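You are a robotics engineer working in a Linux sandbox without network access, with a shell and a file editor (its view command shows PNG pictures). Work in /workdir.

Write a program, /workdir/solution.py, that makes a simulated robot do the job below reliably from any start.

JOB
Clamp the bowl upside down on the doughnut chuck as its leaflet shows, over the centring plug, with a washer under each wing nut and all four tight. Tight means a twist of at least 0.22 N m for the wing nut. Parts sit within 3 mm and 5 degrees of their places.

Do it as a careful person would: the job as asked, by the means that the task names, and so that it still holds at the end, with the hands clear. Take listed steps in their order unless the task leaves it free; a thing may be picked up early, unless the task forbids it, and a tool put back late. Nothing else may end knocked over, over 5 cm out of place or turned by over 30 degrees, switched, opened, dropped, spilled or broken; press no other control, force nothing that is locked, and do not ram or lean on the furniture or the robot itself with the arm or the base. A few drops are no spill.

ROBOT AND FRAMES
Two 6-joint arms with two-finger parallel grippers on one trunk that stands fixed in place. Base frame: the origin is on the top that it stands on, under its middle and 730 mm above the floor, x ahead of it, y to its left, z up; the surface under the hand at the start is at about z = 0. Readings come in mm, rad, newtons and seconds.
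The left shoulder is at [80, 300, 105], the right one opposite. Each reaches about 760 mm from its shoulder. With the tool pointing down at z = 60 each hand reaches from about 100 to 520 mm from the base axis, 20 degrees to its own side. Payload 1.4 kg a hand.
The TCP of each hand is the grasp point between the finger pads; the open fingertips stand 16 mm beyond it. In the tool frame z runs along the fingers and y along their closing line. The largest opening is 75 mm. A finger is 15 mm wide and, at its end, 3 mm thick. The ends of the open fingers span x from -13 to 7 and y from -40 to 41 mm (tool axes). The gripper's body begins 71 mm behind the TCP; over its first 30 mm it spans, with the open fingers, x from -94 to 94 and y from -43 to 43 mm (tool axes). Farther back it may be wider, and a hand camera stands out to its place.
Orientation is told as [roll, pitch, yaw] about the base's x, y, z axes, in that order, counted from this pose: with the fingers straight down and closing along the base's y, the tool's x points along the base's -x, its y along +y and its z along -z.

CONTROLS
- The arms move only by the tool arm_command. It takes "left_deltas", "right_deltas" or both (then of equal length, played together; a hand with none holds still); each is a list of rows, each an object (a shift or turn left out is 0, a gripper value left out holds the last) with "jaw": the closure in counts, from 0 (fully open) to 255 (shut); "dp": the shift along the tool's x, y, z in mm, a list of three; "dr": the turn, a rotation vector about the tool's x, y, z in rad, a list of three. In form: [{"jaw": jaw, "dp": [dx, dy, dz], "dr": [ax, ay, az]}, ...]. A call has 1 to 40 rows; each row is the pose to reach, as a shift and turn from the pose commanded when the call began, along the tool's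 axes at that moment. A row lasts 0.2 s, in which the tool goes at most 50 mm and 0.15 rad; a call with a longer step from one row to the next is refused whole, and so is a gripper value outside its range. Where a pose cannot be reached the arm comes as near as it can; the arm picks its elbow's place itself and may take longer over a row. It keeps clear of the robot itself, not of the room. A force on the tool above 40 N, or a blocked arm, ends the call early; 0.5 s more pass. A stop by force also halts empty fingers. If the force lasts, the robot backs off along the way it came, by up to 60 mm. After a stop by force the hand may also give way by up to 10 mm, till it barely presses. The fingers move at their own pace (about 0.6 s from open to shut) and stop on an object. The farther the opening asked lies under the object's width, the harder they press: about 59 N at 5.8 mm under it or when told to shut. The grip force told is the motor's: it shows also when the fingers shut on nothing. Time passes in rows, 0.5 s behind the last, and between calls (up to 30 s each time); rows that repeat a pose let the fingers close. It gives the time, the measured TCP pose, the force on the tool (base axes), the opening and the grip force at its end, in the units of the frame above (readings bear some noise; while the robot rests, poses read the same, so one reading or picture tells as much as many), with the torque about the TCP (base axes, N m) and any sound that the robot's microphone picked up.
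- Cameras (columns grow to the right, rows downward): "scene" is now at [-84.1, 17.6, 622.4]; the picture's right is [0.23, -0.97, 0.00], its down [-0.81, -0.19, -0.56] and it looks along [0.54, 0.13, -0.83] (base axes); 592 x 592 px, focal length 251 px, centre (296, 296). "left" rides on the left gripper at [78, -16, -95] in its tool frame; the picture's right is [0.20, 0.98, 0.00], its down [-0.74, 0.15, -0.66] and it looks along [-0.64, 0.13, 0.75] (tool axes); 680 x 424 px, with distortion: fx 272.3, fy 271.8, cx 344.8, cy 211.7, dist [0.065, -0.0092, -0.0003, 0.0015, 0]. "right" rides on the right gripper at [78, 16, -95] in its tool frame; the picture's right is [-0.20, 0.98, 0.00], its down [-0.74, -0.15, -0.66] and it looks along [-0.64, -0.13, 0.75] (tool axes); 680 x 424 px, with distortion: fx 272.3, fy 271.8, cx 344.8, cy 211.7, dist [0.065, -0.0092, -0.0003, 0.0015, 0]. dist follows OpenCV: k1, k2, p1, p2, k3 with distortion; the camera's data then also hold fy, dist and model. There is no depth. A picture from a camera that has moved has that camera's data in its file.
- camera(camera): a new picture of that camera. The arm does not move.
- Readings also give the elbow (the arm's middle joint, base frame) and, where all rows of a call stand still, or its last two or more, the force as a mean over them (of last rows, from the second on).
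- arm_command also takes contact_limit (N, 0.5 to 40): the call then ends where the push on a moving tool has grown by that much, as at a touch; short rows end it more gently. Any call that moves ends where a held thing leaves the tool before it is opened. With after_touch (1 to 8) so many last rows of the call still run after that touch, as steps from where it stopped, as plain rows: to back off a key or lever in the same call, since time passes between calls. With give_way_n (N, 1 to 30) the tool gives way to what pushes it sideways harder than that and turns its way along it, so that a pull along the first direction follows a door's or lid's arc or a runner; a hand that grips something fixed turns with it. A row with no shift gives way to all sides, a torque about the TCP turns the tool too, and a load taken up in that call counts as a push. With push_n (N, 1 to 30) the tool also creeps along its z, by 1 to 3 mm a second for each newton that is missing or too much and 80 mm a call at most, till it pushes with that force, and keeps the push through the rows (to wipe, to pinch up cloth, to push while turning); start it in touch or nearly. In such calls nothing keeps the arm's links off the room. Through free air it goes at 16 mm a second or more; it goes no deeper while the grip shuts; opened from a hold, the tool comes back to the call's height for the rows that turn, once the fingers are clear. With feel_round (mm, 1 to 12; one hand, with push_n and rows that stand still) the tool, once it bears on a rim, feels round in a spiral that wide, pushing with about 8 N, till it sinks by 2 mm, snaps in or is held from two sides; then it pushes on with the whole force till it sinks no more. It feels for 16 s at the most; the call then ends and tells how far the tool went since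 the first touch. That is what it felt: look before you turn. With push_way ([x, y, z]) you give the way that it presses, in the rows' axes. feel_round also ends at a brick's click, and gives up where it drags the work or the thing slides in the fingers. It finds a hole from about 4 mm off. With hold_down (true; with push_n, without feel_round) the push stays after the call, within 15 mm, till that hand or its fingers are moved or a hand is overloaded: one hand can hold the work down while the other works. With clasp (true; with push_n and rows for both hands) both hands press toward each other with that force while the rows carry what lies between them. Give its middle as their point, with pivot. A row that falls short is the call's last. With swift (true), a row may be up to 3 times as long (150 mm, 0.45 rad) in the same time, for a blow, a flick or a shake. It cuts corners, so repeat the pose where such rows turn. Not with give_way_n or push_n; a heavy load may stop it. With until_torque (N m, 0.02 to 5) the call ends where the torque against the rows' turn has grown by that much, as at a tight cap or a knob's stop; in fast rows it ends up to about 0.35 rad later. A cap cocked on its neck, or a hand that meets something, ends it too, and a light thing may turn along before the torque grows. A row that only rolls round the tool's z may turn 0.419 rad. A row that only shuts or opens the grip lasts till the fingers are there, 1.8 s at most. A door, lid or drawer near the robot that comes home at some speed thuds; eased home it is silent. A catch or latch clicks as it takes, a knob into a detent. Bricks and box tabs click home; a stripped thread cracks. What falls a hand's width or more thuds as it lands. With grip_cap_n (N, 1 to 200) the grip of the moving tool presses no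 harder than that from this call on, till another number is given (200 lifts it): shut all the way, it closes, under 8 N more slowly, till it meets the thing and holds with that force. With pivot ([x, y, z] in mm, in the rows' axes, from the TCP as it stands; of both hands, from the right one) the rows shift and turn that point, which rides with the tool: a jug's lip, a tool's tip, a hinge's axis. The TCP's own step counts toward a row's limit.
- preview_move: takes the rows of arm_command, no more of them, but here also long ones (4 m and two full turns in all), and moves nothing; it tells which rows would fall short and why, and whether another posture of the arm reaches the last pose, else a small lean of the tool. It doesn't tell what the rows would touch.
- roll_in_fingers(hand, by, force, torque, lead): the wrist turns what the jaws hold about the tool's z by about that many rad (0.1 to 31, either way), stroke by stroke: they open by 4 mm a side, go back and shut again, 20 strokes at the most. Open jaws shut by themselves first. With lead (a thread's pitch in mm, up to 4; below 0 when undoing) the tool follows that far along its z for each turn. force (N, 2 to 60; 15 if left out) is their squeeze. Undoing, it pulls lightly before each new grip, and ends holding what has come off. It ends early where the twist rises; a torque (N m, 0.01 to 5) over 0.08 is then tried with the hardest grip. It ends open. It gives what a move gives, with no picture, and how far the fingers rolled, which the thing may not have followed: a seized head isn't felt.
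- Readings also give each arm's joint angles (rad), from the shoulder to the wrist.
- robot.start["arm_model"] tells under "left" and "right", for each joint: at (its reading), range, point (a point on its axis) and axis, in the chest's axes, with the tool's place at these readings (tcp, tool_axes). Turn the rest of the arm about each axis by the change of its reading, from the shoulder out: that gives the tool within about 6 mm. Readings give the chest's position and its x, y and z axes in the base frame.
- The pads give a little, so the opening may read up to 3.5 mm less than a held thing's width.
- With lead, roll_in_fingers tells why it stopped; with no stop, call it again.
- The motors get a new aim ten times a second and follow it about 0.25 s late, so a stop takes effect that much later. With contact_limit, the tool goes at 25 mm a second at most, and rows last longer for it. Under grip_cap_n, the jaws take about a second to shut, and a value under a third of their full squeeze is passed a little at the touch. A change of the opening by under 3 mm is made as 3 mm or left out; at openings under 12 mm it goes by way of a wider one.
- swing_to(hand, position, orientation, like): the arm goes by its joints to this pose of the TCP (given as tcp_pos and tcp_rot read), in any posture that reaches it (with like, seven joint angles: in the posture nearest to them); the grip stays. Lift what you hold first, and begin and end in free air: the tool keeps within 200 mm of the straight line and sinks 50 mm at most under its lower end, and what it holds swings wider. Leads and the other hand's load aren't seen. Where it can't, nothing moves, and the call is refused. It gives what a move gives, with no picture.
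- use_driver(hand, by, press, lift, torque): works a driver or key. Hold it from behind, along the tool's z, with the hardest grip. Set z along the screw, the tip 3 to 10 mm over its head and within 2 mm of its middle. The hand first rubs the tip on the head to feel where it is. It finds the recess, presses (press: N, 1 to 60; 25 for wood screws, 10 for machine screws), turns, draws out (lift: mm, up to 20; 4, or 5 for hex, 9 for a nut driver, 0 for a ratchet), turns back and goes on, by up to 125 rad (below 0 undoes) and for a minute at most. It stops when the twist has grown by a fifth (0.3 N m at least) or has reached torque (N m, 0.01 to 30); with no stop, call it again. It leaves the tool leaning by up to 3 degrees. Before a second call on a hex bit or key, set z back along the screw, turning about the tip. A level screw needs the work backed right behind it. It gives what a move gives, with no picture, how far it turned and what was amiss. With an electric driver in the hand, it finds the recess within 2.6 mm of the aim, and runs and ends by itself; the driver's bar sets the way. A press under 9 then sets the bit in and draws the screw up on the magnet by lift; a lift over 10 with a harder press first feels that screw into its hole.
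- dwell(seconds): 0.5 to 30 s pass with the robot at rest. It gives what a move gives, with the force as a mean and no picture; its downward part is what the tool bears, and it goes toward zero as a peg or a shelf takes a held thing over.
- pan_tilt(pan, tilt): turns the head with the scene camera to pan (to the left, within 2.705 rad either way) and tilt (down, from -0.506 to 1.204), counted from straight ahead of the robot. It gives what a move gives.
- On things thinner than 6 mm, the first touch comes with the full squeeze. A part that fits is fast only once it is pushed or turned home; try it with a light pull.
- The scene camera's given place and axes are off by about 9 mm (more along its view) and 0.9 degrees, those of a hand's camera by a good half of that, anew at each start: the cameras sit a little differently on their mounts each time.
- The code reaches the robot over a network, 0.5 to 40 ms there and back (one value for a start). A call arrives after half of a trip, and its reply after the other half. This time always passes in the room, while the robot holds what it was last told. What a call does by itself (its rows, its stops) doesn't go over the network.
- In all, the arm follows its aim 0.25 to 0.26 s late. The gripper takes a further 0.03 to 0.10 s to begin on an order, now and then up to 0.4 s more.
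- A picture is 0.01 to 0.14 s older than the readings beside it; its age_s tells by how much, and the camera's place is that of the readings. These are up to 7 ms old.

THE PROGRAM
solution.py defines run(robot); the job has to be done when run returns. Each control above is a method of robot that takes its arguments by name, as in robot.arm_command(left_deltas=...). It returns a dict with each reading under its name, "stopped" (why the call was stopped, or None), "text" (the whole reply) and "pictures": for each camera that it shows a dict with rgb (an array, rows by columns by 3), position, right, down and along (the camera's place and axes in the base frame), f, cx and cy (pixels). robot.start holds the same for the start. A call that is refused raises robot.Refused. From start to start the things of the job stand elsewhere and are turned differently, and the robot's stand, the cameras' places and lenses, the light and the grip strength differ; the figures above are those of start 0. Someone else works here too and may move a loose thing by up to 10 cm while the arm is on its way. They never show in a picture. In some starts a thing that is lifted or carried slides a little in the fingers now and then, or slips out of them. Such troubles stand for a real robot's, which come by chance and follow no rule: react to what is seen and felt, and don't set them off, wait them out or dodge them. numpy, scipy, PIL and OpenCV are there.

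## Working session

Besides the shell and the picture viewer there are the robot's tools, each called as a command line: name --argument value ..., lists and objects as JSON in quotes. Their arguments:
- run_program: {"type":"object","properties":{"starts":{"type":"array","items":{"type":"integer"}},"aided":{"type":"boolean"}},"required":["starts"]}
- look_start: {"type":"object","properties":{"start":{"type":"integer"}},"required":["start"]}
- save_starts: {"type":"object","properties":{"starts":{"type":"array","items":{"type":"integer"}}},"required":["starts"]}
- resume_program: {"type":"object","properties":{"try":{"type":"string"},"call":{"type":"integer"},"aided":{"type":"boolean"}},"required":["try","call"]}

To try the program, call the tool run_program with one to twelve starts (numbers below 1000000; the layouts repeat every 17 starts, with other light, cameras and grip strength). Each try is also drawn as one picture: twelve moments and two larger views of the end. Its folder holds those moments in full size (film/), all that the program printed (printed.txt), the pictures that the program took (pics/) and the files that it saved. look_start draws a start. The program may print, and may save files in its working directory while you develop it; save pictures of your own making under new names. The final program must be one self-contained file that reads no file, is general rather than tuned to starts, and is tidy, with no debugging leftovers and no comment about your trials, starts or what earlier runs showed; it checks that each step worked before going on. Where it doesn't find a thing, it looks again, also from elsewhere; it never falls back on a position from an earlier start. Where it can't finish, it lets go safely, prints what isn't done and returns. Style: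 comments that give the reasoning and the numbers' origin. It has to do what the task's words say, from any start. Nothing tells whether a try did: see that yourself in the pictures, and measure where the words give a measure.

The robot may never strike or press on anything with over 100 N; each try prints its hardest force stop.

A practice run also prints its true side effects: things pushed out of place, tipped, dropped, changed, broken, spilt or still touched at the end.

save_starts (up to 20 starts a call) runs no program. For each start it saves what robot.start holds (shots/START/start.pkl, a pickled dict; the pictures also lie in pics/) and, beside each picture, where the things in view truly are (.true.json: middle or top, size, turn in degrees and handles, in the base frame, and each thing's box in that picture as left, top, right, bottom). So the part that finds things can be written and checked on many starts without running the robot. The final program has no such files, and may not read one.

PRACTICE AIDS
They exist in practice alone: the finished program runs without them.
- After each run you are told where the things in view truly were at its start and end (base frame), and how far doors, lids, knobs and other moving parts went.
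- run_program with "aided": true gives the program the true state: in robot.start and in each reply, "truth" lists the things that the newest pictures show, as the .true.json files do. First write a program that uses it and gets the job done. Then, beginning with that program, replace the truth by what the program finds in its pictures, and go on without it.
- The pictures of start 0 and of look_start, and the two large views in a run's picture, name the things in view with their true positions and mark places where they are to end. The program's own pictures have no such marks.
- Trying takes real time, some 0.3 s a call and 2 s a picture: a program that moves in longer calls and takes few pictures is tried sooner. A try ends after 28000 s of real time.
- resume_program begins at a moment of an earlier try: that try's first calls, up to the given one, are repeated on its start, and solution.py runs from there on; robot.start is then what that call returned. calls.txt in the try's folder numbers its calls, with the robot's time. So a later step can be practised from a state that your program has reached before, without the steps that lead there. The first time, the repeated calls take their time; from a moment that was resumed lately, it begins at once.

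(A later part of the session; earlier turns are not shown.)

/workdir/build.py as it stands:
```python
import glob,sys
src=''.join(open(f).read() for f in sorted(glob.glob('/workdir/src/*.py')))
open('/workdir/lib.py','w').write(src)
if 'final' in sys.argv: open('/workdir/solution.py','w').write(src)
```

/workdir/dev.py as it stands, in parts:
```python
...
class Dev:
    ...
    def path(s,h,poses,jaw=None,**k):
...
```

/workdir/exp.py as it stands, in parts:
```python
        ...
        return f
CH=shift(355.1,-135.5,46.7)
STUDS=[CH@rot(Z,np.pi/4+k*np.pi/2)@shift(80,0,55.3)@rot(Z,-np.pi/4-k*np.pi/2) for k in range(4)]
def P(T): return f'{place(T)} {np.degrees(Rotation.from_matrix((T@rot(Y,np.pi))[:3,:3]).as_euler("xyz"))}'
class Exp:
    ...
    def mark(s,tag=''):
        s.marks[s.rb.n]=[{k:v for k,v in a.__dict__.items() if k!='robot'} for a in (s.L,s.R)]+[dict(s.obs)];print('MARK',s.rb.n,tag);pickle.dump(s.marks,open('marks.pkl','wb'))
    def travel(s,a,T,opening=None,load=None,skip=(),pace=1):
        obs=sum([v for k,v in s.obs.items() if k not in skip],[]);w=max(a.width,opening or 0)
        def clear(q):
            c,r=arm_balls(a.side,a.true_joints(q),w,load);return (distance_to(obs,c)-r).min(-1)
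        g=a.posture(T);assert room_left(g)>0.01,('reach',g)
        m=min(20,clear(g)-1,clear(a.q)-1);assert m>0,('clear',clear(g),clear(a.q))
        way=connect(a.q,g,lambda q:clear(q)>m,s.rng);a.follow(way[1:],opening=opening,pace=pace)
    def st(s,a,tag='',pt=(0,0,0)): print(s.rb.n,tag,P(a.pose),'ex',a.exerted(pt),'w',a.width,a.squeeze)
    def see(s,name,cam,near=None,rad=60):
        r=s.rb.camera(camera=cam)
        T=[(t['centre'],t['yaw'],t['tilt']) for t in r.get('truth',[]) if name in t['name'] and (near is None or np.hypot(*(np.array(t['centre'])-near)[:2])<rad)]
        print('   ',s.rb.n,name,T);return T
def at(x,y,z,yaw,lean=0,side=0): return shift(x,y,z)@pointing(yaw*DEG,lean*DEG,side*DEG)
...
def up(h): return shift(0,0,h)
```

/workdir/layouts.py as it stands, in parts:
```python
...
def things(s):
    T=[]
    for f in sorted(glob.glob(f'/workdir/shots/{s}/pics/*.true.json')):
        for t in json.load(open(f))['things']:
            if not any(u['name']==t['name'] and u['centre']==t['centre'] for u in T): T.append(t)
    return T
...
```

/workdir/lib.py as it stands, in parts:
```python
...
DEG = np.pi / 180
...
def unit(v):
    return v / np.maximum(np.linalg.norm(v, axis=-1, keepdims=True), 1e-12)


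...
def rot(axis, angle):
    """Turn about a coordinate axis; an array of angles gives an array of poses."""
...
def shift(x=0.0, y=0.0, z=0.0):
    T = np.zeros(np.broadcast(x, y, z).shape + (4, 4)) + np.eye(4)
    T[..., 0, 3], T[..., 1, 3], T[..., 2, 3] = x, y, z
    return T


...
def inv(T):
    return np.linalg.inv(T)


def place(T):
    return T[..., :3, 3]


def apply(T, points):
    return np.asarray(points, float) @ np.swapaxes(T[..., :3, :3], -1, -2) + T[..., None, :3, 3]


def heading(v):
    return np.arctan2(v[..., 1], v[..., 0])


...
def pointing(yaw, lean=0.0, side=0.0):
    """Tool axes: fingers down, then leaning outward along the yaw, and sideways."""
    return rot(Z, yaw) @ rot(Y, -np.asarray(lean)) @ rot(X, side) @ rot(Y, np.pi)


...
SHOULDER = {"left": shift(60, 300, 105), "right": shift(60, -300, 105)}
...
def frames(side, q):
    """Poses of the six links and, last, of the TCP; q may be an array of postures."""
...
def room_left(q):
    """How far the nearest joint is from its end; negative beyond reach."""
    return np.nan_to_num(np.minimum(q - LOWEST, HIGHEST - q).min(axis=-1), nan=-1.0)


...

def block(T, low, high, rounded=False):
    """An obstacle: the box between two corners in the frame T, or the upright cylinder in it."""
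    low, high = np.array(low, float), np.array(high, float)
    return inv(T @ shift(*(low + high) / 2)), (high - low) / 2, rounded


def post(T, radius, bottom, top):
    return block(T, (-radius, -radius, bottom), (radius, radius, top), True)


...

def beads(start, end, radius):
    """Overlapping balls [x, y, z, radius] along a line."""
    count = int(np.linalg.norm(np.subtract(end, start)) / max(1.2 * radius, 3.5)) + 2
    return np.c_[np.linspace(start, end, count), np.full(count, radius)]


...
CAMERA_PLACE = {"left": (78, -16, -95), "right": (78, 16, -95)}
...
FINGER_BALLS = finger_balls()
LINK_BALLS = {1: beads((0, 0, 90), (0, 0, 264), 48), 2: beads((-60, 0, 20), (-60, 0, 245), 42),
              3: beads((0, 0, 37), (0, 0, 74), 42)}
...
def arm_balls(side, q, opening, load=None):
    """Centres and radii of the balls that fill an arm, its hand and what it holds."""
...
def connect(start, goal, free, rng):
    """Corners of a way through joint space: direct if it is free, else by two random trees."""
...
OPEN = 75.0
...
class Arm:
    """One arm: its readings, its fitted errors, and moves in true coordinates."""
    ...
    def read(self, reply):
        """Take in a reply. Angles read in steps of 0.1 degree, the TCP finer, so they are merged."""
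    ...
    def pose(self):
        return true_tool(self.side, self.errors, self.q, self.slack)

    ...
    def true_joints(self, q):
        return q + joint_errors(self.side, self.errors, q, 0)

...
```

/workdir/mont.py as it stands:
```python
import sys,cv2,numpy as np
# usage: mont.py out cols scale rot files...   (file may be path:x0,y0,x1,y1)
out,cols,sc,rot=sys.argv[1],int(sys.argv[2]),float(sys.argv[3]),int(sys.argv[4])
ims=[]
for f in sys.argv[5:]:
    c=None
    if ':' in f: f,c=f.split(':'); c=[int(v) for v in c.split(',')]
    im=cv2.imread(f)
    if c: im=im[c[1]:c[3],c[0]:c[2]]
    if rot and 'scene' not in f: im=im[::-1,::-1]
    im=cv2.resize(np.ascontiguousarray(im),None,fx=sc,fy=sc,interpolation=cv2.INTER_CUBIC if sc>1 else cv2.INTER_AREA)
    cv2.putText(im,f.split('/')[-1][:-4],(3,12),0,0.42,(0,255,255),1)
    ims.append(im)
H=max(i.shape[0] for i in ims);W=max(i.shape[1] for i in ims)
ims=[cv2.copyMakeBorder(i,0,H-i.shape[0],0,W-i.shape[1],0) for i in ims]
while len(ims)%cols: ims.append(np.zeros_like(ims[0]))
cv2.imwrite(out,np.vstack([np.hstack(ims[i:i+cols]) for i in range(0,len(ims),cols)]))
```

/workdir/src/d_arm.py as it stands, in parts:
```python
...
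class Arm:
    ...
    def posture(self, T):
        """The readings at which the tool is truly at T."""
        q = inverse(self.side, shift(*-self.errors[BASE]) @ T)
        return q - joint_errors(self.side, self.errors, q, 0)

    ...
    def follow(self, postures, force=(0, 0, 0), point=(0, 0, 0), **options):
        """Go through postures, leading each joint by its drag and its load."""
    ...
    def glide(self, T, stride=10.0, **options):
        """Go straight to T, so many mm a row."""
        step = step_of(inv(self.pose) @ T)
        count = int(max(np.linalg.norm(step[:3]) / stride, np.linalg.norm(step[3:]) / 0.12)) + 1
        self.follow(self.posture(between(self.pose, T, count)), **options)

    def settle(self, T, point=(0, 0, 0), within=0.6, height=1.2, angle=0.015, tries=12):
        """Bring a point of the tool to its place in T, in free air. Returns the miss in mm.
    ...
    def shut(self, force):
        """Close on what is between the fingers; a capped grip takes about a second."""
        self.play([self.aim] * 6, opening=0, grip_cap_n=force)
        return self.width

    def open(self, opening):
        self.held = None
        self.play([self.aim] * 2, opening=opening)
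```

View /workdir/view/m.png

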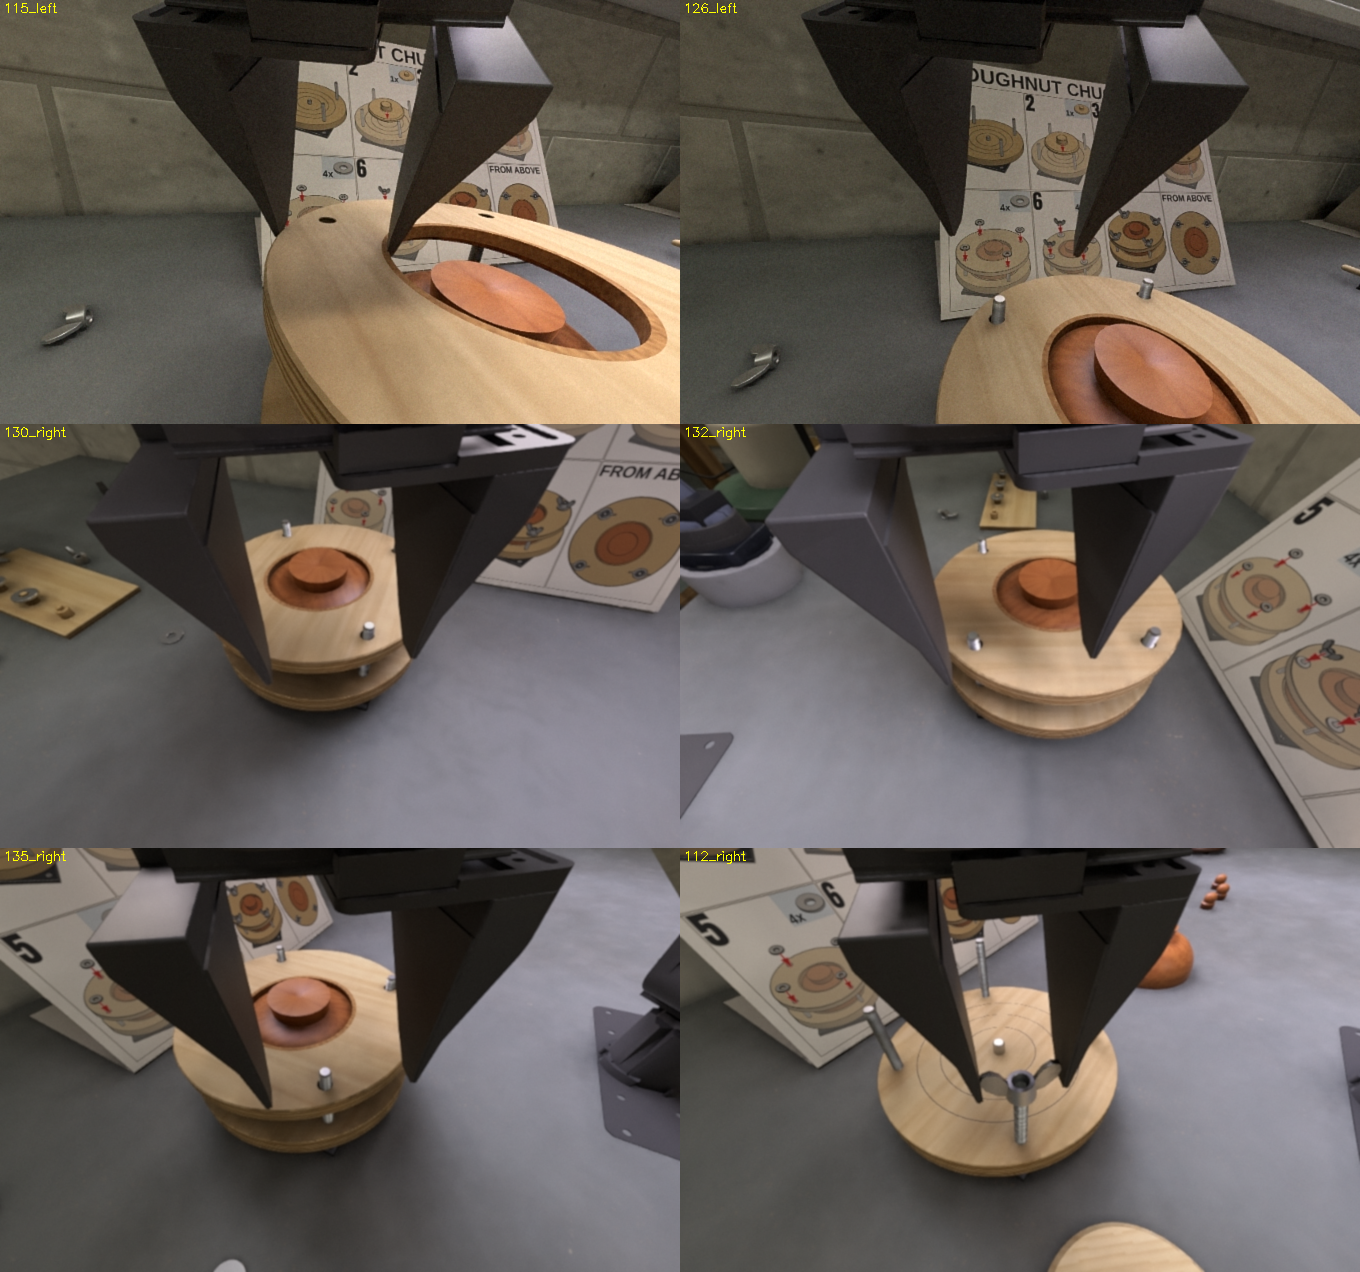

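```bash
cd /workdir
cat >> exp.py <<'E'
def nutpose(t): return shift(*t[0])@rot(Z,t[1]*DEG)@rot(X,t[2]*DEG)@shift(0,0,-10)
def ngrasp(phi,flip=0,back=10): return shift(0,0,15)@pointing(np.pi/2+flip*np.pi,phi*DEG)@shift(0,0,-back)
E
cat > solution.py <<'E'
import sys; sys.path.insert(0,'/workdir')
from exp import *
def washer(d,w,S):
    R=d.R; T=at(*w[:2],16.3,45); d.travel(R,up(30)@T,40); R.settle(up(6)@T); R.glide(up(-3)@T,2); R.follow(R.q,force=(0,0,-3)); d.st(R,'touch'); print(R.shut(15)); R.glide(up(30)@T); d.see('washer','right',w,30); d.st(R)
    T=S@at(0,0,16.3,30); d.travel(R,up(22)@T); R.settle(up(4)@T,(0,0,16)); d.see('washer','right',place(S),30)
    for h in (-1,-4,-7): R.glide(up(h)@T,3); d.st(R,h,(0,0,16))
    d.see('washer','right',place(S),30); R.open(36); R.glide(up(25)@T); d.see('washer','right',place(S),30)
def run(robot):
    d=Exp(robot,('015_start3',106)); L,R=d.L,d.R; d.obs['ring']=[post(CH,95,0,46)]
    washer(d,[313,31,0],STUDS[1]); d.travel(R,at(300,-330,150,0,15)); d.mark('washer on')
    O=nutpose(([217,177,6.3],155,96))
    for G in (ngrasp(66,0,12),ngrasp(-66,1,12),ngrasp(-66,0,12),ngrasp(66,1,12)):
        T=O@G; print(P(T),room_left(L.posture(T)),T[2,2],T[2,0])
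    G=[G for G in (ngrasp(66,0,13),ngrasp(66,1,13)) if (O@G)[2,2]<0][0]
    T=O@G; d.travel(L,up(35)@T,54); L.settle(up(18)@T); d.see('nut','left',[217,177,0]); L.glide(up(1)@T,3); L.settle(up(1)@T,(0,0,13)); d.st(L); print(L.shut(20)); L.glide(up(35)@T); d.see('nut','left',[217,177,0]); d.st(L)
    for yaw in range(0,360,10):
        O2=shift(300,40,3)@rot(Z,yaw*DEG)@rot(X,18*DEG); T=O2@G; q=L.posture(T)
        if room_left(q)>0 and abs(q[5])<0.15: break
    print(P(T)); d.travel(L,up(30)@T); L.glide(T,3); d.see('nut','left',[300,40,0]); d.st(L); L.open(54); L.glide(up(30)@T); d.see('nut','left',[300,40,0]); d.travel(L,at(300,280,130,0,10)); d.mark('nut up')
E
```

```text
(no output)
```

resume_program --try "015_start3" --call 106 --aided true

```text
start 3: the program ran to its end; ended at 179 s after 61 calls; force stops 0; side effects: none; picture: runs/016_start3/film.png
truly, at the start (base frame, mm): centring plug middle [198.0, -36.0, 13.0], turned -139.0 degrees; turned bowl middle [306.0, -425.0, 28.0], turned -10.0 degrees; plywood clamp ring middle [603.0, 261.0, 17.0], turned -151.0 degrees; steel washer middle [314.0, 321.0, 19.0], turned -95.0 degrees; steel washer middle [310.0, 265.0, 19.0], turned -95.0 degrees; steel washer middle [305.0, 210.0, 19.0], turned -95.0 degrees; steel washer middle [300.0, 154.0, 19.0], turned -95.0 degrees; wing nut middle [217.0, 177.0, 6.0], turned 155.0 degrees; wing nut middle [503.0, 81.0, 6.0], turned -175.0 degrees; wing nut middle [356.0, 335.0, 14.0], turned 65.0 degrees; wing nut middle [394.0, 245.0, 10.0], turned -97.0 degrees; long peg board middle [331.0, 235.0, 11.0], turned -95.0 degrees; chuck leaflet middle [608.0, -266.0, 133.0], turned -91.0 degrees; ring rest middle [584.0, 328.0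, 8.0], turned -121.0 degrees; turned spindle middle [413.0, -700.0, 21.0], turned -90.0 degrees; acorn finial middle [267.0, -686.0, 13.0], turned -90.0 degrees
truly, at the end (base frame, mm): turned bowl middle [354.0, -136.0, 76.0], turned 45.0 degrees; plywood clamp ring middle [355.0, -134.0, 86.0], turned 180.0 degrees; steel washer middle [298.0, 329.0, 19.0], turned -93.0 degrees; steel washer middle [295.0, 273.0, 19.0], turned -93.0 degrees; steel washer middle [292.0, 217.0, 19.0], turned -93.0 degrees; steel washer middle [298.0, -79.0, 93.0], turned -110.0 degrees; wing nut middle [220.0, 172.0, 6.0], turned 152.0 degrees; wing nut middle [503.0, 81.0, 6.0], turned -175.0 degrees; wing nut middle [338.0, 343.0, 14.0], turned 65.0 degrees; wing nut middle [394.0, 245.0, 10.0], turned -97.0 degrees; long peg board middle [317.0, 244.0, 11.0], turned -93.0 degrees; ring rest middle [584.0, 331.0, 8.0], turned -121.0 degrees; chuck leaflet middle [608.0, -266.0, 133.0], turned -91.0 degrees; acorn finial middle [267.0, -686.0, 13.0], turned -90.0 degrees; turned spindle middle [413.0, -700.0, 21.0], turned -90.0 degrees; acorn finial middle [255.0, -744.0, 13.0], turned -90.0 degrees
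121 touch [312.57  31.61  15.63] [-0.02 -0.47 45.15] ex [-0.11 -0.06 -2.58  0.  ] w 39.6 0.0
23.1
    124 washer [([311.0, 32.0, 30.0], -95.0, 1)]
124  [311.4   31.54  44.08] [ 0.22  0.09 45.08] ex [ 0.03 -0.51  0.69 -0.  ] w 23.1 8.9
    130 washer [([297.0, -78.0, 109.0], -110.0, 2)]
131 -1 [299.32 -79.17 118.74] [ 0.13 -0.16 29.98] ex [-0.01 -0.07 -1.77 -0.03] w 23.1 10.1
132 -4 [299.21 -79.08 114.95] [ 0.11 -0.15 29.98] ex [-0.06 -0.05 -1.34 -0.03] w 23.1 9.7
133 -7 [299.17 -79.14 112.34] [ 0.1  -0.15 29.98] ex [-0.06 -0.02 -1.53 -0.02] w 23.1 10.0
    134 washer [([298.0, -79.0, 99.0], -110.0, 3)]
    137 washer [([298.0, -79.0, 93.0], -110.0, 2)]
MARK 138 washer on
[220.67 184.87  -5.64] [180. -18.  65.] -1.0465281928062717 0.9510565162951535 -0.3090169943749472
[220.67 184.87  -5.64] [-180.   18. -115.] -2.0503370480565506 0.9510565162951535 0.3090169943749474
[221.64 186.94  16.17] [   0.  -30. -115.] 0.44538428484029935 -0.8660254037844385 -0.5000000000000001
[221.64 186.94  16.17] [-0. 30. 65.] 0.6233042219277412 -0.8660254037844385 0.49999999999999994
    144 nut [([217.0, 177.0, 6.0], 155.0, 96)]
157  [221.77 187.18  21.24] [ 0.35 30.03 64.74] ex [-0.15 -2.62 -3.09 -0.02] w 55.7 0.1
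0.0
    160 nut [([220.0, 172.0, 6.0], 152.0, 96)]
160  [220.86 185.99  51.38] [-0.22 30.31 64.88] ex [-0.01  2.06  1.57  0.05] w 0.0 22.2
[296.77  43.85  25.96] [ -0. -48. -50.]
    163 nut []
163  [297.47  43.46  26.02] [  0.07 -47.9  -49.97] ex [ 0.95 -1.15 -1.52 -0.01] w 0.0 22.1
    166 nut []
MARK 167 nut up
```

```bash
cd /workdir
python3 - <<'E'
import layouts,pickle,numpy as np
for s in range(17):
    st=pickle.load(open(f'shots/{s}/start.pkl','rb'))
    T={t['name']:t for t in layouts.things(s)}
    f=lambda n:(T[n]['centre'],T[n]['yaw'],T[n]['tilt']) if n in T else None
    print(s,st['left_tcp_pos'],st['right_tcp_pos'],st['head pan, tilt'],np.round(st['pictures']['scene']['position']),f('chuck leaflet'),f('ring rest'),f('plywood clamp ring'))
E
python3 mont.py view/m.png 4 0.62 0 $(for s in 1 4 5 7 9 10 11 12 13 14 15 16; do echo shots/$s/pics/000_scene.png; done)
```

```text
0 [394.3, 296.0, 116.9] [396.4, -295.9, 122.0] [0.229, 0.983] [-84.  18. 622.] ([760.0, 334.0, 133.0], 0.0, 0) ([222.0, 262.0, 8.0], -8.0, 0) ([302.0, 237.0, 19.0], -9.0, 8)
1 [397.1, 295.7, 115.3] [397.0, -295.5, 121.0] [-0.281, 1.122] [-96. -19. 612.] ([584.0, -410.0, 133.0], -90.0, 0) ([493.0, 198.0, 8.0], -96.0, 0) ([500.0, 144.0, 21.0], -91.0, 9)
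2 [396.6, 295.2, 115.4] [396.6, -295.8, 120.4] [-0.047, 1.061] [-88.  -3. 616.] ([569.0, -319.0, 133.0], -91.0, 0) ([472.0, 287.0, 8.0], -98.0, 0) ([568.0, 269.0, 16.0], -116.0, 6)
3 [396.3, 296.1, 115.7] [397.0, -296.0, 121.3] [-0.143, 1.002] [-84. -11. 621.] ([608.0, -266.0, 133.0], -91.0, 0) ([584.0, 328.0, 8.0], -121.0, 0) ([603.0, 261.0, 17.0], -151.0, 7)
4 [397.3, 295.9, 125.8] [398.8, -296.2, 126.8] [-0.394, 0.965] [-87. -30. 624.] ([495.0, -531.0, 133.0], -102.0, 0) ([405.0, 100.0, 8.0], -90.0, 0) ([479.0, -163.0, 6.0], -104.0, 0)
5 [397.3, 295.8, 103.4] [386.4, -220.6, 122.5] [-0.527, 1.004] [-94. -38. 621.] ([470.0, -564.0, 133.0], -92.0, 0) ([305.0, 100.0, 8.0], -90.0, 0) ([374.0, -143.0, 6.0], 162.0, 0)
6 [396.9, 296.0, 115.3] [396.9, -296.0, 120.7] [0.038, 0.878] [-75.   3. 631.] ([625.0, -275.0, 133.0], -89.0, 0) ([444.0, 407.0, 8.0], -113.0, 0) ([525.0, 439.0, 17.0], 57.0, 6)
7 [393.5, 295.7, 116.2] [397.3, -295.7, 120.4] [0.061, 1.0] [-84.   5. 621.] ([634.0, -260.0, 133.0], -90.0, 0) ([507.0, 323.0, 8.0], -79.0, 0) ([574.0, 376.0, 18.0], -31.0, 7)
8 [183.4, 530.8, 116.6] [395.3, -296.2, 122.5] [-0.024, 1.082] [-90.  -2. 615.] ([634.0, -260.0, 133.0], -90.0, 0) ([553.0, 298.0, 8.0], -102.0, 0) ([611.0, 361.0, 17.0], 119.0, 7)
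9 [396.1, 295.7, 115.0] [397.4, -295.7, 120.4] [0.103, 1.021] [-85.   8. 619.] ([611.0, -212.0, 133.0], -95.0, 0) ([480.0, 271.0, 8.0], -116.0, 0) ([515.0, 316.0, 21.0], -172.0, 9)
10 [194.9, 625.7, 112.7] [397.3, -295.6, 120.7] [0.017, 1.042] [-87.   1. 618.] ([575.0, -366.0, 133.0], -79.0, 0) None ([561.0, 319.0, 16.0], 178.0, 6)
11 [397.8, 295.6, 115.7] [397.5, -296.7, 120.6] [-0.311, 1.021] [-88. -23. 620.] ([584.0, -510.0, 133.0], -90.0, 0) ([468.0, 129.0, 8.0], -96.0, 0) ([481.0, 235.0, 18.0], 156.0, 7)
12 [399.1, 296.2, 119.9] [396.7, -295.8, 120.7] [-0.021, 1.107] [-92.  -2. 613.] ([621.0, -247.0, 133.0], -89.0, 0) ([484.0, 243.0, 8.0], -59.0, 0) ([506.0, 214.0, 22.0], -126.0, 0)
13 [387.5, 220.9, 125.3] [396.2, -296.0, 121.8] [-0.241, 0.923] [-80. -20. 627.] ([773.0, -160.0, 133.0], -45.0, 0) ([238.0, 201.0, 8.0], -60.0, 0) ([399.0, 88.0, 6.0], -56.0, 0)
14 [397.0, 295.8, 114.8] [397.3, -296.3, 120.6] [-0.312, 0.887] [-80. -26. 630.] ([577.0, -514.0, 133.0], -91.0, 0) ([405.0, 100.0, 8.0], -90.0, 0) ([303.0, -194.0, 6.0], 39.0, 0)
15 [396.3, 296.0, 118.4] [395.4, -296.4, 124.3] [0.251, 1.019] [-87.  19. 620.] ([760.0, 334.0, 133.0], 0.0, 0) ([278.0, 259.0, 8.0], -7.0, 0) ([413.0, 339.0, 15.0], 2.0, 6)
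16 [395.8, 295.9, 115.1] [397.2, -295.5, 121.0] [-0.565, 0.979] [-94. -42. 623.] ([566.0, -519.0, 133.0], -91.0, 0) ([565.0, 91.0, 8.0], -107.0, 0) ([594.0, -106.0, 6.0], 54.0, 0)
```

View /workdir/view/m.png

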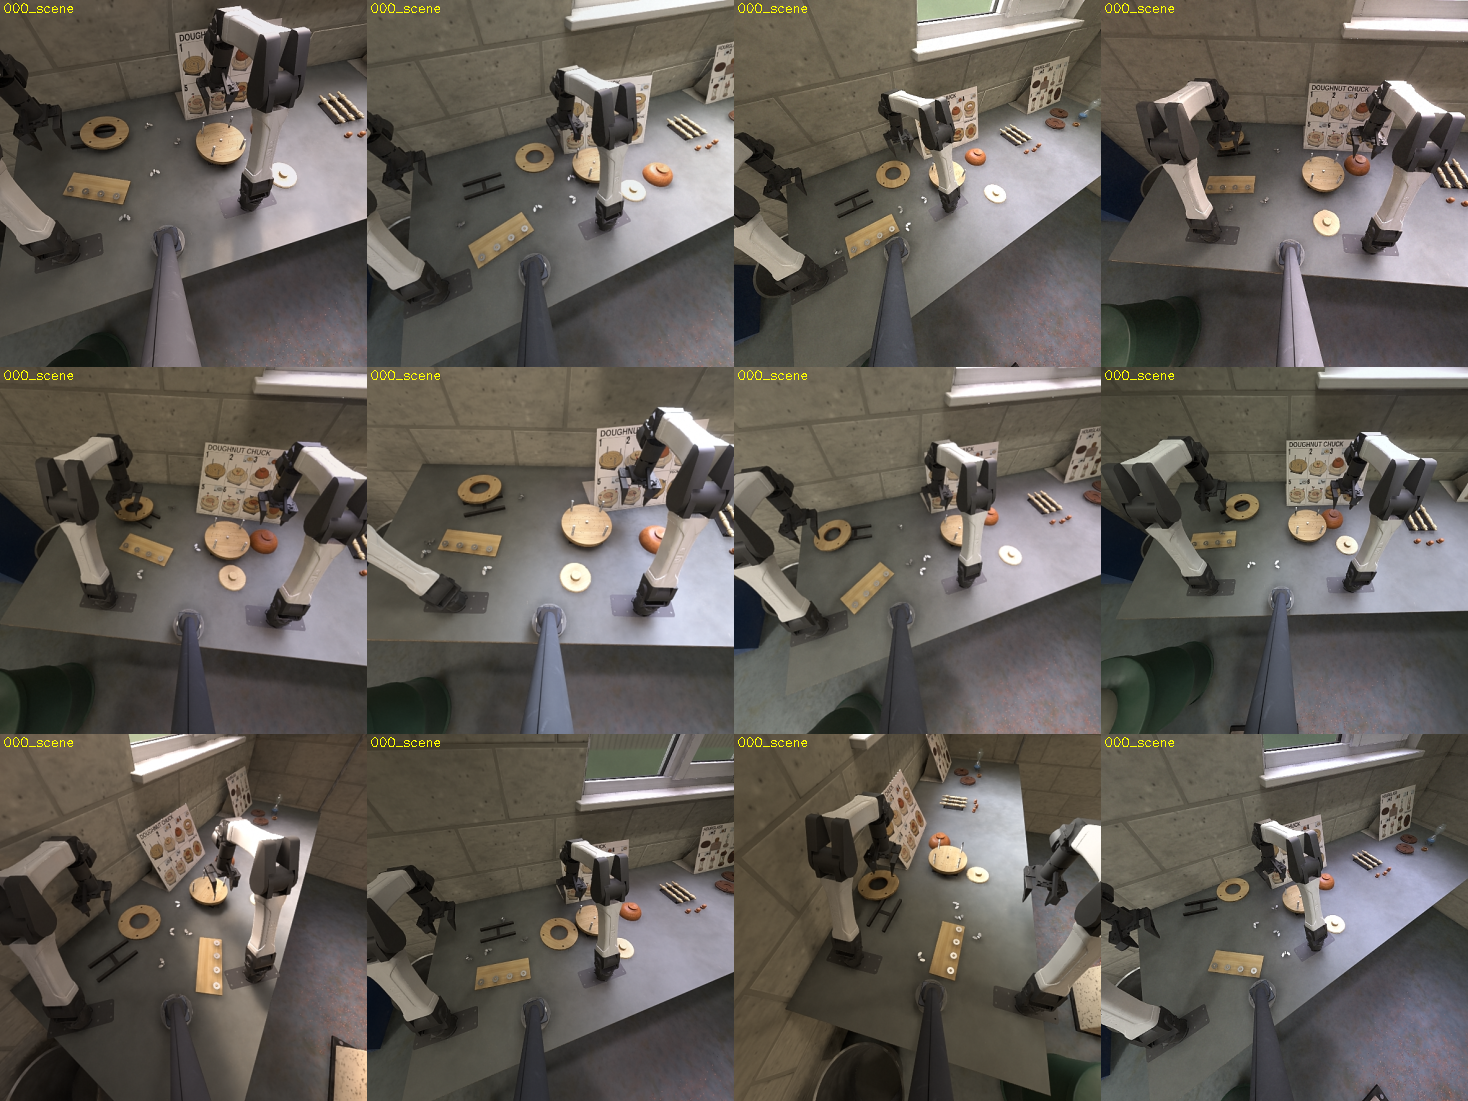

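```bash
cd /workdir && cat > src/b_shapes.py <<'E'


# ---------------------------------------------------------------- shapes

def lathe(profile, sides, at=(0, 0, 0)):
    """Corners and triangles of a body of revolution; profile is a closed loop of (radius, height)."""
    angle = np.arange(sides) * 2 * np.pi / sides
    grow = 1 + (np.pi / sides) ** 2 / 3  # makes the polygon as wide as the circle on average
    corners = [(max(r, 0.01) * grow * np.cos(a), max(r, 0.01) * grow * np.sin(a), z) for r, z in profile for a in angle]
    here, onward = np.arange(sides), (np.arange(sides) + 1) % sides
    faces = []
    for k in range(len(profile)):
        low, high = k * sides, (k + 1) % len(profile) * sides
        faces += [np.c_[low + here, low + onward, high + onward], np.c_[low + here, high + onward, high + here]]
    return np.add(corners, at), np.vstack(faces)


def rod(radius, bottom, top, sides, at=(0, 0, 0)):
    return lathe([(0, bottom), (radius, bottom), (radius, top), (0, top)], sides, at)


def hull(points):
    points = np.array(points, float)
    wrapped = ConvexHull(points)
    faces = wrapped.simplices.copy()
    a, b, c = points[faces].swapaxes(0, 1)
    inward = (np.cross(b - a, c - a) * wrapped.equations[:, :3]).sum(1) < 0
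    faces[inward] = faces[inward, ::-1]
    return points, faces


def brick(low, high):
    return hull(list(itertools.product(*zip(low, high))))


class Shape:
    """A triangle mesh that tells which edges a camera sees of it, and what it hides."""

    def __init__(self, *parts):
        starts = np.cumsum([0] + [len(corners) for corners, _ in parts])
        self.corners = np.vstack([corners for corners, _ in parts])
        faces = np.vstack([faces + start for (_, faces), start in zip(parts, starts)])
        self.triangles = self.corners[faces]
        a, b, c = self.triangles.swapaxes(0, 1)
        self.normals = unit(np.cross(b - a, c - a))
        # Each edge occurs twice, once in each of its two triangles.
        edges = np.sort(faces[:, [0, 1, 1, 2, 2, 0]].reshape(-1, 2), axis=1)
        order = np.lexsort(edges.T)
        self.edges, self.sides = edges[order[::2]], (order // 3).reshape(-1, 2)
        self.sharp = self.normals[self.sides].prod(axis=1).sum(axis=1) < 0.6
        self.middle = (self.corners.min(0) + self.corners.max(0)) / 2
        self.radius = np.linalg.norm(self.corners - self.middle, axis=1).max()

    def facing(self, eye):
        return ((eye - self.triangles[:, 0]) * self.normals).sum(1) > 0

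    def outline(self, eye, count):
        """About count points on the visible edges: place, direction, and whether on the silhouette."""
        front = self.facing(eye)[self.sides]
        rim = front[:, 0] != front[:, 1]
        shown = rim | (self.sharp & front[:, 0])
        a, b = self.corners[self.edges[shown]].swapaxes(0, 1)
        length = np.linalg.norm(unit(a - eye) - unit(b - eye), axis=1)
        ends = np.cumsum(length)
        spots = (np.arange(count) + 0.5) * ends[-1] / count
        k = np.searchsorted(ends, spots)
        points = b[k] + (a[k] - b[k]) * ((ends[k] - spots) / length[k])[:, None]
        seen = ~self.hides(eye, points)
        return points[seen], unit(b - a)[k[seen]], rim[shown][k[seen]]

    def hides(self, eye, points):
        """Which points lie more than 1.5 mm behind this shape, seen from eye."""
        rays = points - eye
        hidden = np.zeros(len(points), bool)
        near = np.flatnonzero(np.linalg.norm(np.cross(unit(rays), self.middle - eye), axis=1) < self.radius)
        if near.size:
            front = self.facing(eye)
            a, b, c = (self.triangles[front] - eye).swapaxes(0, 1)
            inside = np.logical_and.reduce([rays[near] @ np.cross(u, v).T < 0 for u, v in ((a, b), (b, c), (c, a))])
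            i, j = np.nonzero(inside)
            i, normals = near[i], self.normals[front][j]
            share = (normals * a[j]).sum(1) / (normals * rays[i]).sum(1)
            hidden[i[(1 - share) * np.linalg.norm(rays[i], axis=1) > 1.5]] = True
        return hidden
E
cat > src/e_parts.py <<'E'


# ---------------------------------------------------------------- the things of the job

class Kind:
    """What a thing looks like and how much room it takes, in its own frame (z up from its foot)."""

    def __init__(self, name, shape, solids, turns=0, mass=0.0, width=0.0, squeeze=0.0):
        self.name, self.shape, self.solids = name, shape, solids
        self.turns = turns      # how often it looks the same in a full turn; 0 for a round thing
        self.mass = mass        # kg, from the arm's sag
        self.width = width      # what the fingers read when they hold it
        self.squeeze = squeeze  # grip force


# All measures were taken from pictures of the hand cameras.
CHUCK_TOP, STUD_TOP, RING_SEAT, RING_THICKNESS, WASHER_THICKNESS = 48.0, 103.0, 80.0, 12.0, 2.0
STUDS = [(80 * np.cos(a), 80 * np.sin(a), 0) for a in np.arange(45, 360, 90) * DEG]  # in order round the chuck
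PEGS = [(x, -24, 0) for x in (-84, -28, 28, 84)]
PEG_SHOULDER = 18.0
WING = [(7.5, 1.7), (11.7, 3.3), (16.4, 7.8), (18.5, 11.7), (19.3, 15), (17.9, 18.2), (14.1, 19.5), (10.2, 16), (6.4, 9.8)]
WING_TIP = 15.0  # height of the nut's widest place
PITCH = 1.25     # M8


def drum(radius, bottom, top, bore=0.0, at=(0, 0, 0)):
    return np.add(at, (-radius, -radius, bottom)), np.add(at, (radius, radius, top)), bore


def crate(low, high):
    return np.array(low, float), np.array(high, float), None


CHUCK = Kind("chuck",
             Shape(rod(95, 30, CHUCK_TOP, 48), rod(4.8, CHUCK_TOP, 58, 12),
                   *[lathe([(0, CHUCK_TOP), (4, CHUCK_TOP), (4, STUD_TOP - 0.7), (3.3, STUD_TOP), (0, STUD_TOP)], 12, at)
                     for at in STUDS]),
             [drum(95, 0, CHUCK_TOP)] + [drum(4, 0, STUD_TOP, at=at) for at in STUDS], turns=4)
PLUG = Kind("plug", Shape(lathe([(0, 0), (53.5, 0), (53.5, 5), (51, 8), (15.5, 8), (15.5, 25), (0, 25)], 36)),
            [drum(53.5, 0, 8), drum(15.5, 0, 25)], mass=0.06, width=31, squeeze=40)
BOWL = Kind("bowl", Shape(lathe([(0, 0), (61.5, 0), (60.4, 10), (57.5, 20), (52.3, 29), (44.7, 37), (32, 43), (22, 45),
                                 (24.5, 56), (0, 56)], 36)),
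            [drum(61.5, 0, 18), drum(56, 0, 29), drum(48, 0, 37), drum(38, 0, 43), drum(24.5, 0, 56)],
            mass=0.1, width=47.5, squeeze=45)
# The ring's holes and its cork lining count only as lines on its top.
RING = Kind("ring", Shape(lathe([(47, 0), (95, 0), (95, 12), (47, 12)], 48), lathe([(44.5, 0), (47, 0), (47, 12), (44.5, 12)], 32),
                          *[rod(5.3, 11, 12.02, 12, at) for at in STUDS]),
            [drum(95, 0, RING_THICKNESS, bore=44.5)], turns=4, mass=0.17, width=49.8, squeeze=55)
WASHER = Kind("washer", Shape(lathe([(4.5, 0), (11.8, 0), (11.8, 2), (4.5, 2)], 24)), [drum(11.8, 0, 2)],
              mass=0.006, width=22.9, squeeze=20)
NUT = Kind("wing nut", Shape(lathe([(4.3, 0), (8, 0), (6.5, 10), (4.3, 10)], 16),
                             *[hull([(way * x, y, z) for x, z in WING for y in (-1.3, 1.3)]) for way in (1, -1)]),
           [drum(8, 0, 10), crate((-19.3, -1.3, 4), (19.3, 1.3, 19.5))], turns=2, mass=0.012, width=37.8, squeeze=25)
BOARD = Kind("peg board", Shape(brick((-110, -46, 0), (110, 46, 7)),
                                *[lathe([(0, 7), (5.3, 7), (5.3, 18), (3, 18), (3, 22), (0, 22)], 12, at) for at in PEGS]),
             [crate((-110, -46, 0), (110, 46, 7))] + [drum(5.3, 0, 22, at=at) for at in PEGS], turns=1)
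REST = Kind("ring rest", Shape(brick((-85, -41, 0), (85, -29, 16)), brick((-85, 29, 0), (85, 41, 16)), brick((-6, -29, 0), (6, 29, 14))),
            [crate((-85, -41, 0), (85, 41, 16))], turns=2)
# The leaflet stands like a roof, its printed side toward -y.
LEAFLET = Kind("leaflet", Shape(hull([(x, y, z) for x in (-210, 210) for y, z in ((-96, 0), (0, 265), (96, 0))])),
               [crate((-210, -96 + 96 * z / 265, z), (210, 96, z + 26.5)) for z in np.arange(10) * 26.5], turns=1)
E
python3 - <<'E'
s=open('/workdir/src/c_space.py').read()
a=s.index('def block(');b=s.index('def beads(')
s=s[:a]+'''def obstacle(T, low, high, bore=None):
    """The box between two corners in the frame T or, given a bore, the upright tube in that box."""
    low, high = np.array(low, float), np.array(high, float)
    return inv(T @ shift(*(low + high) / 2)), (high - low) / 2, bore


def distance_to(obstacles, points):
    """Distance from each point to the nearest obstacle, negative inside."""
    nearest = np.full(points.shape[:-1], 1e3, np.float32)
    points = np.moveaxis(points, -1, 0).astype(np.float32)
    for to_local, half, bore in obstacles:
        x, y, z = np.tensordot(to_local[:3, :3].astype(np.float32), points, 1)
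        x, y, z = x + float(to_local[0, 3]), y + float(to_local[1, 3]), z + float(to_local[2, 3])
        if bore is None:
            out = [np.abs(x) - float(half[0]), np.abs(y) - float(half[1])]
        else:
            radius = np.sqrt(x * x + y * y)
            out = [np.maximum(radius - float(half[0]), (bore or -1e3) - radius)]
        out.append(np.abs(z) - float(half[2]))
        inside = np.minimum(np.maximum.reduce(out), 0)
        np.minimum(nearest, np.sqrt(sum(np.maximum(o, 0) ** 2 for o in out)) + inside, out=nearest)
    return nearest


'''+s[b:]
s=s.replace('beads((0, 0, 90), (0, 0, 264), 48)','beads((0, 0, 140), (0, 0, 264), 48)')
open('/workdir/src/c_space.py','w').write(s)
s=open('/workdir/exp.py').read()
s=s.replace("CH=shift(355.1","def block(T,a,b): return obstacle(T,a,b)\ndef post(T,r,a,b): return obstacle(T,(-r,-r,a),(r,r,b),0)\nCH=shift(355.1")
open('/workdir/exp.py','w').write(s)
E
python3 build.py && python3 - <<'E'
from lib import *
import time
obs=[obstacle(shift(300,0),*s) for k in (CHUCK,RING,BOARD,NUT,LEAFLET) for s in k.solids]
q=np.random.rand(1000,6);t=time.time();c,r=arm_balls('left',q,40);print(time.time()-t);d=distance_to(obs,c);print(len(obs),c.shape,time.time()-t)
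t=time.time();o=RING.shape.outline(np.array([100,200,300.]),300);print(len(o[0]),time.time()-t)
t=time.time();o=NUT.shape.outline(np.array([100,200,300.]),100);print(len(o[0]),time.time()-t)
E
python3 - <<'E'
import pickle,numpy as np
st=pickle.load(open('/workdir/shots/3/start.pkl','rb'))
for c in ('left','right','scene'): print({k:v for k,v in st['pictures'][c].items() if k!='rgb'})
E
```

```text
0.005193471908569336
23 (1000, 156, 3) 0.03860282897949219
259 0.0014033317565917969
85 0.0003001689910888672
{'position': array([319.1, 280.2, 211.7]), 'right': array([-0.2043,  0.9789, -0.0011]), 'down': array([0.7499, 0.1572, 0.6425]), 'along': array([ 0.6291,  0.1305, -0.7662]), 'f': 272.3, 'cx': 344.8, 'cy': 211.7, 'fy': 271.8, 'dist': array([ 0.065 , -0.0092, -0.0003,  0.0015,  0.    ]), 'model': 'radial', 'age_s': 0.039}
{'position': array([ 321.8, -278.7,  218.4]), 'right': array([ 2.104e-01,  9.777e-01, -3.000e-04]), 'down': array([ 0.7564, -0.1627,  0.6336]), 'along': array([ 0.6194, -0.1335, -0.7737]), 'f': 272.3, 'cx': 344.8, 'cy': 211.7, 'fy': 271.8, 'dist': array([ 0.065 , -0.0092, -0.0003,  0.0015,  0.    ]), 'model': 'radial', 'age_s': 0.034}
{'position': array([-84.4, -10.8, 620.9]), 'right': array([-0.1422, -0.9898,  0.    ]), 'down': array([-0.8341,  0.1198, -0.5385]), 'along': array([ 0.533 , -0.0766, -0.8426]), 'f': 247.7, 'cx': 296.0, 'cy': 296.0, 'age_s': 0.029}
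```

```bash
cd /workdir && df -h . | tail -1 && cat > src/f_bench.py <<'E'


# ---------------------------------------------------------------- the bench and the ways over it

PARKED = np.array([0, -0.6, 1.3, 1.3, 0, 0])  # upright over its own foot: it hides least and blocks nothing
FURNITURE = [obstacle(shift(), (-2000, -2000, -100), (2000, 2000, 0)),        # the top
             obstacle(shift(), *drum(55, 0, 75)),                             # the head's foot ...
             obstacle(shift(), (-160, -45, 0), (32, 45, 720)),                # ... and mast
             *[obstacle(T, *drum(50, -105, 35)) for T in SHOULDER.values()]]  # the arms' feet
ARM_BOXES = [(1, (-48, -48, 0), (48, 48, 310)), (2, (-105, -42, -40), (0, 42, 290)), (6, (-96, -62, -250), (100, 62, 17))]


class Thing:
    def __init__(self, kind, pose):
        self.kind, self.pose = kind, pose
        self.site = None    # its entry in the calibration while it has not been touched
        self.done = False   # where the job wants it

    def obstacles(self):
        return [obstacle(self.pose, *solid) for solid in self.kind.solids]


def balls_of(kind, hold):
    """Balls in the tool's frame that fill a held thing."""
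    radius = 3.0 if kind.shape.radius < 30 else 6.0
    cells = np.unique(np.round(kind.shape.corners / radius / 1.5), axis=0, return_index=True)[1]
    corners = kind.shape.corners[cells]
    inward = np.clip(kind.shape.middle - corners, -radius, radius)
    return np.c_[apply(hold, corners + inward * [0.5, 0.5, 1]), np.full(len(corners), radius)]


class Bench:
    """Where things are thought to be, and moves that keep clear of them."""

    def __init__(self, robot):
        self.arms = {side: Arm(robot, side) for side in SHOULDER}
        self.things = []
        self.walls = []
        self.rng = np.random.default_rng(0)

    def all_of(self, kind):
        return [thing for thing in self.things if thing.kind is kind]

    def other(self, arm):
        return self.arms["right" if arm.side == "left" else "left"]

    def obstacles(self, without=(), top=True):
        held = [arm.held for arm in self.arms.values()]
        return FURNITURE[0 if top else 1:] + self.walls + [
            o for thing in self.things if thing not in without and thing not in held for o in thing.obstacles()]

    def clearance(self, arm, q, opening, obstacles, load=None):
        centres, radii = arm_balls(arm.side, arm.true_joints(q), opening, load)
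        return (distance_to(obstacles, centres) - radii).min(axis=-1)

    def travel(self, arm, goal, opening=None, margin=22.0):
        """Go to a posture by a free way. The other arm is parked first."""
        if goal is not PARKED:
            self.park(self.other(arm))
        F = frames(self.other(arm).side, self.other(arm).q)
        obstacles = self.obstacles() + [obstacle(F[link], low, high) for link, low, high in ARM_BOXES]
        load = None if arm.held is None else balls_of(arm.held.kind, arm.hold)
        width = max(arm.width, opening or 0)
        ends = np.array([arm.q, goal])
        room = self.clearance(arm, ends, width, obstacles, load)

        def free(way):
            # An end may lie closer to something than the margin; the way then has to gain room from it.
            from_ends = np.linalg.norm(way[:, None] - ends, axis=2)
            needed = np.minimum(margin, (room - 1 + 40 * from_ends).min(axis=1))
            return self.clearance(arm, way, width, obstacles, load) > needed

        way = connect(arm.q, goal, free, self.rng)
        arm.follow(way[1:], opening=opening, pace=1.0 if arm.held is None else 0.6)

    def park(self, arm):
        if np.abs(arm.q - PARKED).max() > 0.1:
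            self.travel(arm, PARKED, margin=30)

    def viewpoints(self, arm, target, distance, margin):
        """Postures from which the hand's camera has a free view of a point, past its fingers."""
        n, rng = 600, self.rng
        T = pointing(heading(target - place(SHOULDER[arm.side])) + rng.uniform(-1.7, 1.7, n),
                     rng.uniform(-10, 70, n) * DEG, rng.uniform(-30, 30, n) * DEG)
        # The fingertips show 35 degrees off the tool's z and the picture ends at 3 degrees.
        sight = unit(np.c_[-np.tan(rng.uniform(15, 25, n) * DEG), rng.uniform(-0.2, 0.2, n), np.ones(n)])
        sight = (T[:, :3, :3] @ sight[..., None])[..., 0]
        eye = target - sight * rng.uniform(*distance, n)[:, None]
        T[:, :3, 3] = eye - T[:, :3, :3] @ CAMERA_PLACE[arm.side]
        q = arm.posture(T)
        good = (room_left(q) > 0.08) & (sight[:, Z] < -0.5) & (q[:, 2] < 2.8)
        q, eye, sight, obstacles = q[good], eye[good], sight[good], self.obstacles()
        line = np.linspace(eye, target - 60 * sight, 15)
        return q[(self.clearance(arm, q, OPEN, obstacles) > margin) & (distance_to(obstacles, line).min(axis=0) > 0)]
E
python3 build.py
cat > truthlib.py <<'E'
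from lib import *
import layouts,pickle
KINDS={'centring plug':(PLUG,12.5),'turned bowl':(BOWL,28),'plywood clamp ring':(RING,6),'steel washer':(WASHER,1),'wing nut':(NUT,10),'long peg board':(BOARD,11),'chuck leaflet':(LEAFLET,133),'ring rest':(REST,8)}
def tpose(t):
    k,h=KINDS[t['name']]
    return shift(*t['centre'])@rot(Z,t['yaw']*DEG)@rot(X,(t['tilt'] if k is NUT else 0)*DEG)@shift(0,0,-h)
def tthings(T): return [Thing(KINDS[t['name']][0],tpose(t)) for t in T if t['name'] in KINDS]
def pack(pic): return {**{k:v for k,v in pic.items() if k!='rgb'},'png':cv2.imencode('.png',pic['rgb'])[1]}
def unpack(pic): return {**pic,'rgb':cv2.imdecode(pic['png'],1)}
E
cat > solution.py <<'E'
import sys,os; sys.path.insert(0,'/workdir')
from truthlib import *
def run(robot):
    start=int(os.getcwd().split('start')[-1]); b=Bench(robot); log=[]
    def shot(cam,tag=''):
        r=robot.camera(camera=cam); a=b.arms.get(cam)
        log.append(dict(cam=cam,tag=tag,pic=pack(r['pictures'][cam]),truth=r['truth'],slack=a and a.slack,width=a and a.width,q=a and a.q)); return r['truth']
    for a in b.arms.values(): a.follow([np.r_[a.q[0],PARKED[1:]],PARKED])
    T=list(layouts.things(start%17))
    for pan in (0.45,-0.45):
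        robot.pan_tilt(pan=pan,tilt=0.95)
        for t in shot('scene'):
            if not any(u['name']==t['name'] and np.linalg.norm(np.subtract(u['centre'],t['centre']))<8 for u in T): T.append(t)
    b.things=tthings(T)+[Thing(CHUCK,shift(*layouts.CH[start%17])@rot(Z,a)) for a in (0,np.pi/4)]
    lf=b.all_of(LEAFLET)[0]; b.walls=[obstacle(shift(*place(lf.pose))@rot(Z,np.round(heading(lf.pose[:3,0])/(np.pi/4))*np.pi/4),(-2000,110,0),(2000,400,1500))]
    try:
        for side,a in b.arms.items():
            d=lambda t:np.linalg.norm((place(t.pose)-place(SHOULDER[side]))[:2]); done=[]
            big=sorted([t for t in b.things[:-1] if t.kind in (CHUCK,PLUG,BOWL,RING,BOARD)],key=d)[:3]
            mine=[t for t in b.all_of(NUT) if d(t)<=np.linalg.norm((place(t.pose)-place(SHOULDER[b.other(a).side]))[:2])]
            for i,t in enumerate([big[k] for k in (0,0,1,1,2,0,1)]+mine):
                for far in (1,1.4,2):
                    Q=b.viewpoints(a,apply(t.pose,[t.kind.shape.middle])[0],np.multiply((190,230) if t.kind is NUT else (230,320),far),50)
                    if len(Q)>5: break
                else: continue
                q=Q[np.argmax(np.linalg.norm(Q[:,None]-np.array(done),axis=2).min(1))] if done and t.kind is not NUT else Q[np.argmin(np.abs(Q[:,4:]).sum(1))]
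                b.travel(a,q,opening=30 if i==1 else 75 if i<7 else 54,margin=50); done.append(q); shot(side,t.kind.name)
    finally: pickle.dump(dict(start={k:v for k,v in robot.start.items() if k!='pictures'},pics={c:pack(p) for c,p in robot.start['pictures'].items()},log=log,truth=T),open(f'/workdir/data/s{start}.pkl','wb'))
E
mkdir -p data
```

```text
/dev/vda        252G  1.8G   80G   3% /
```

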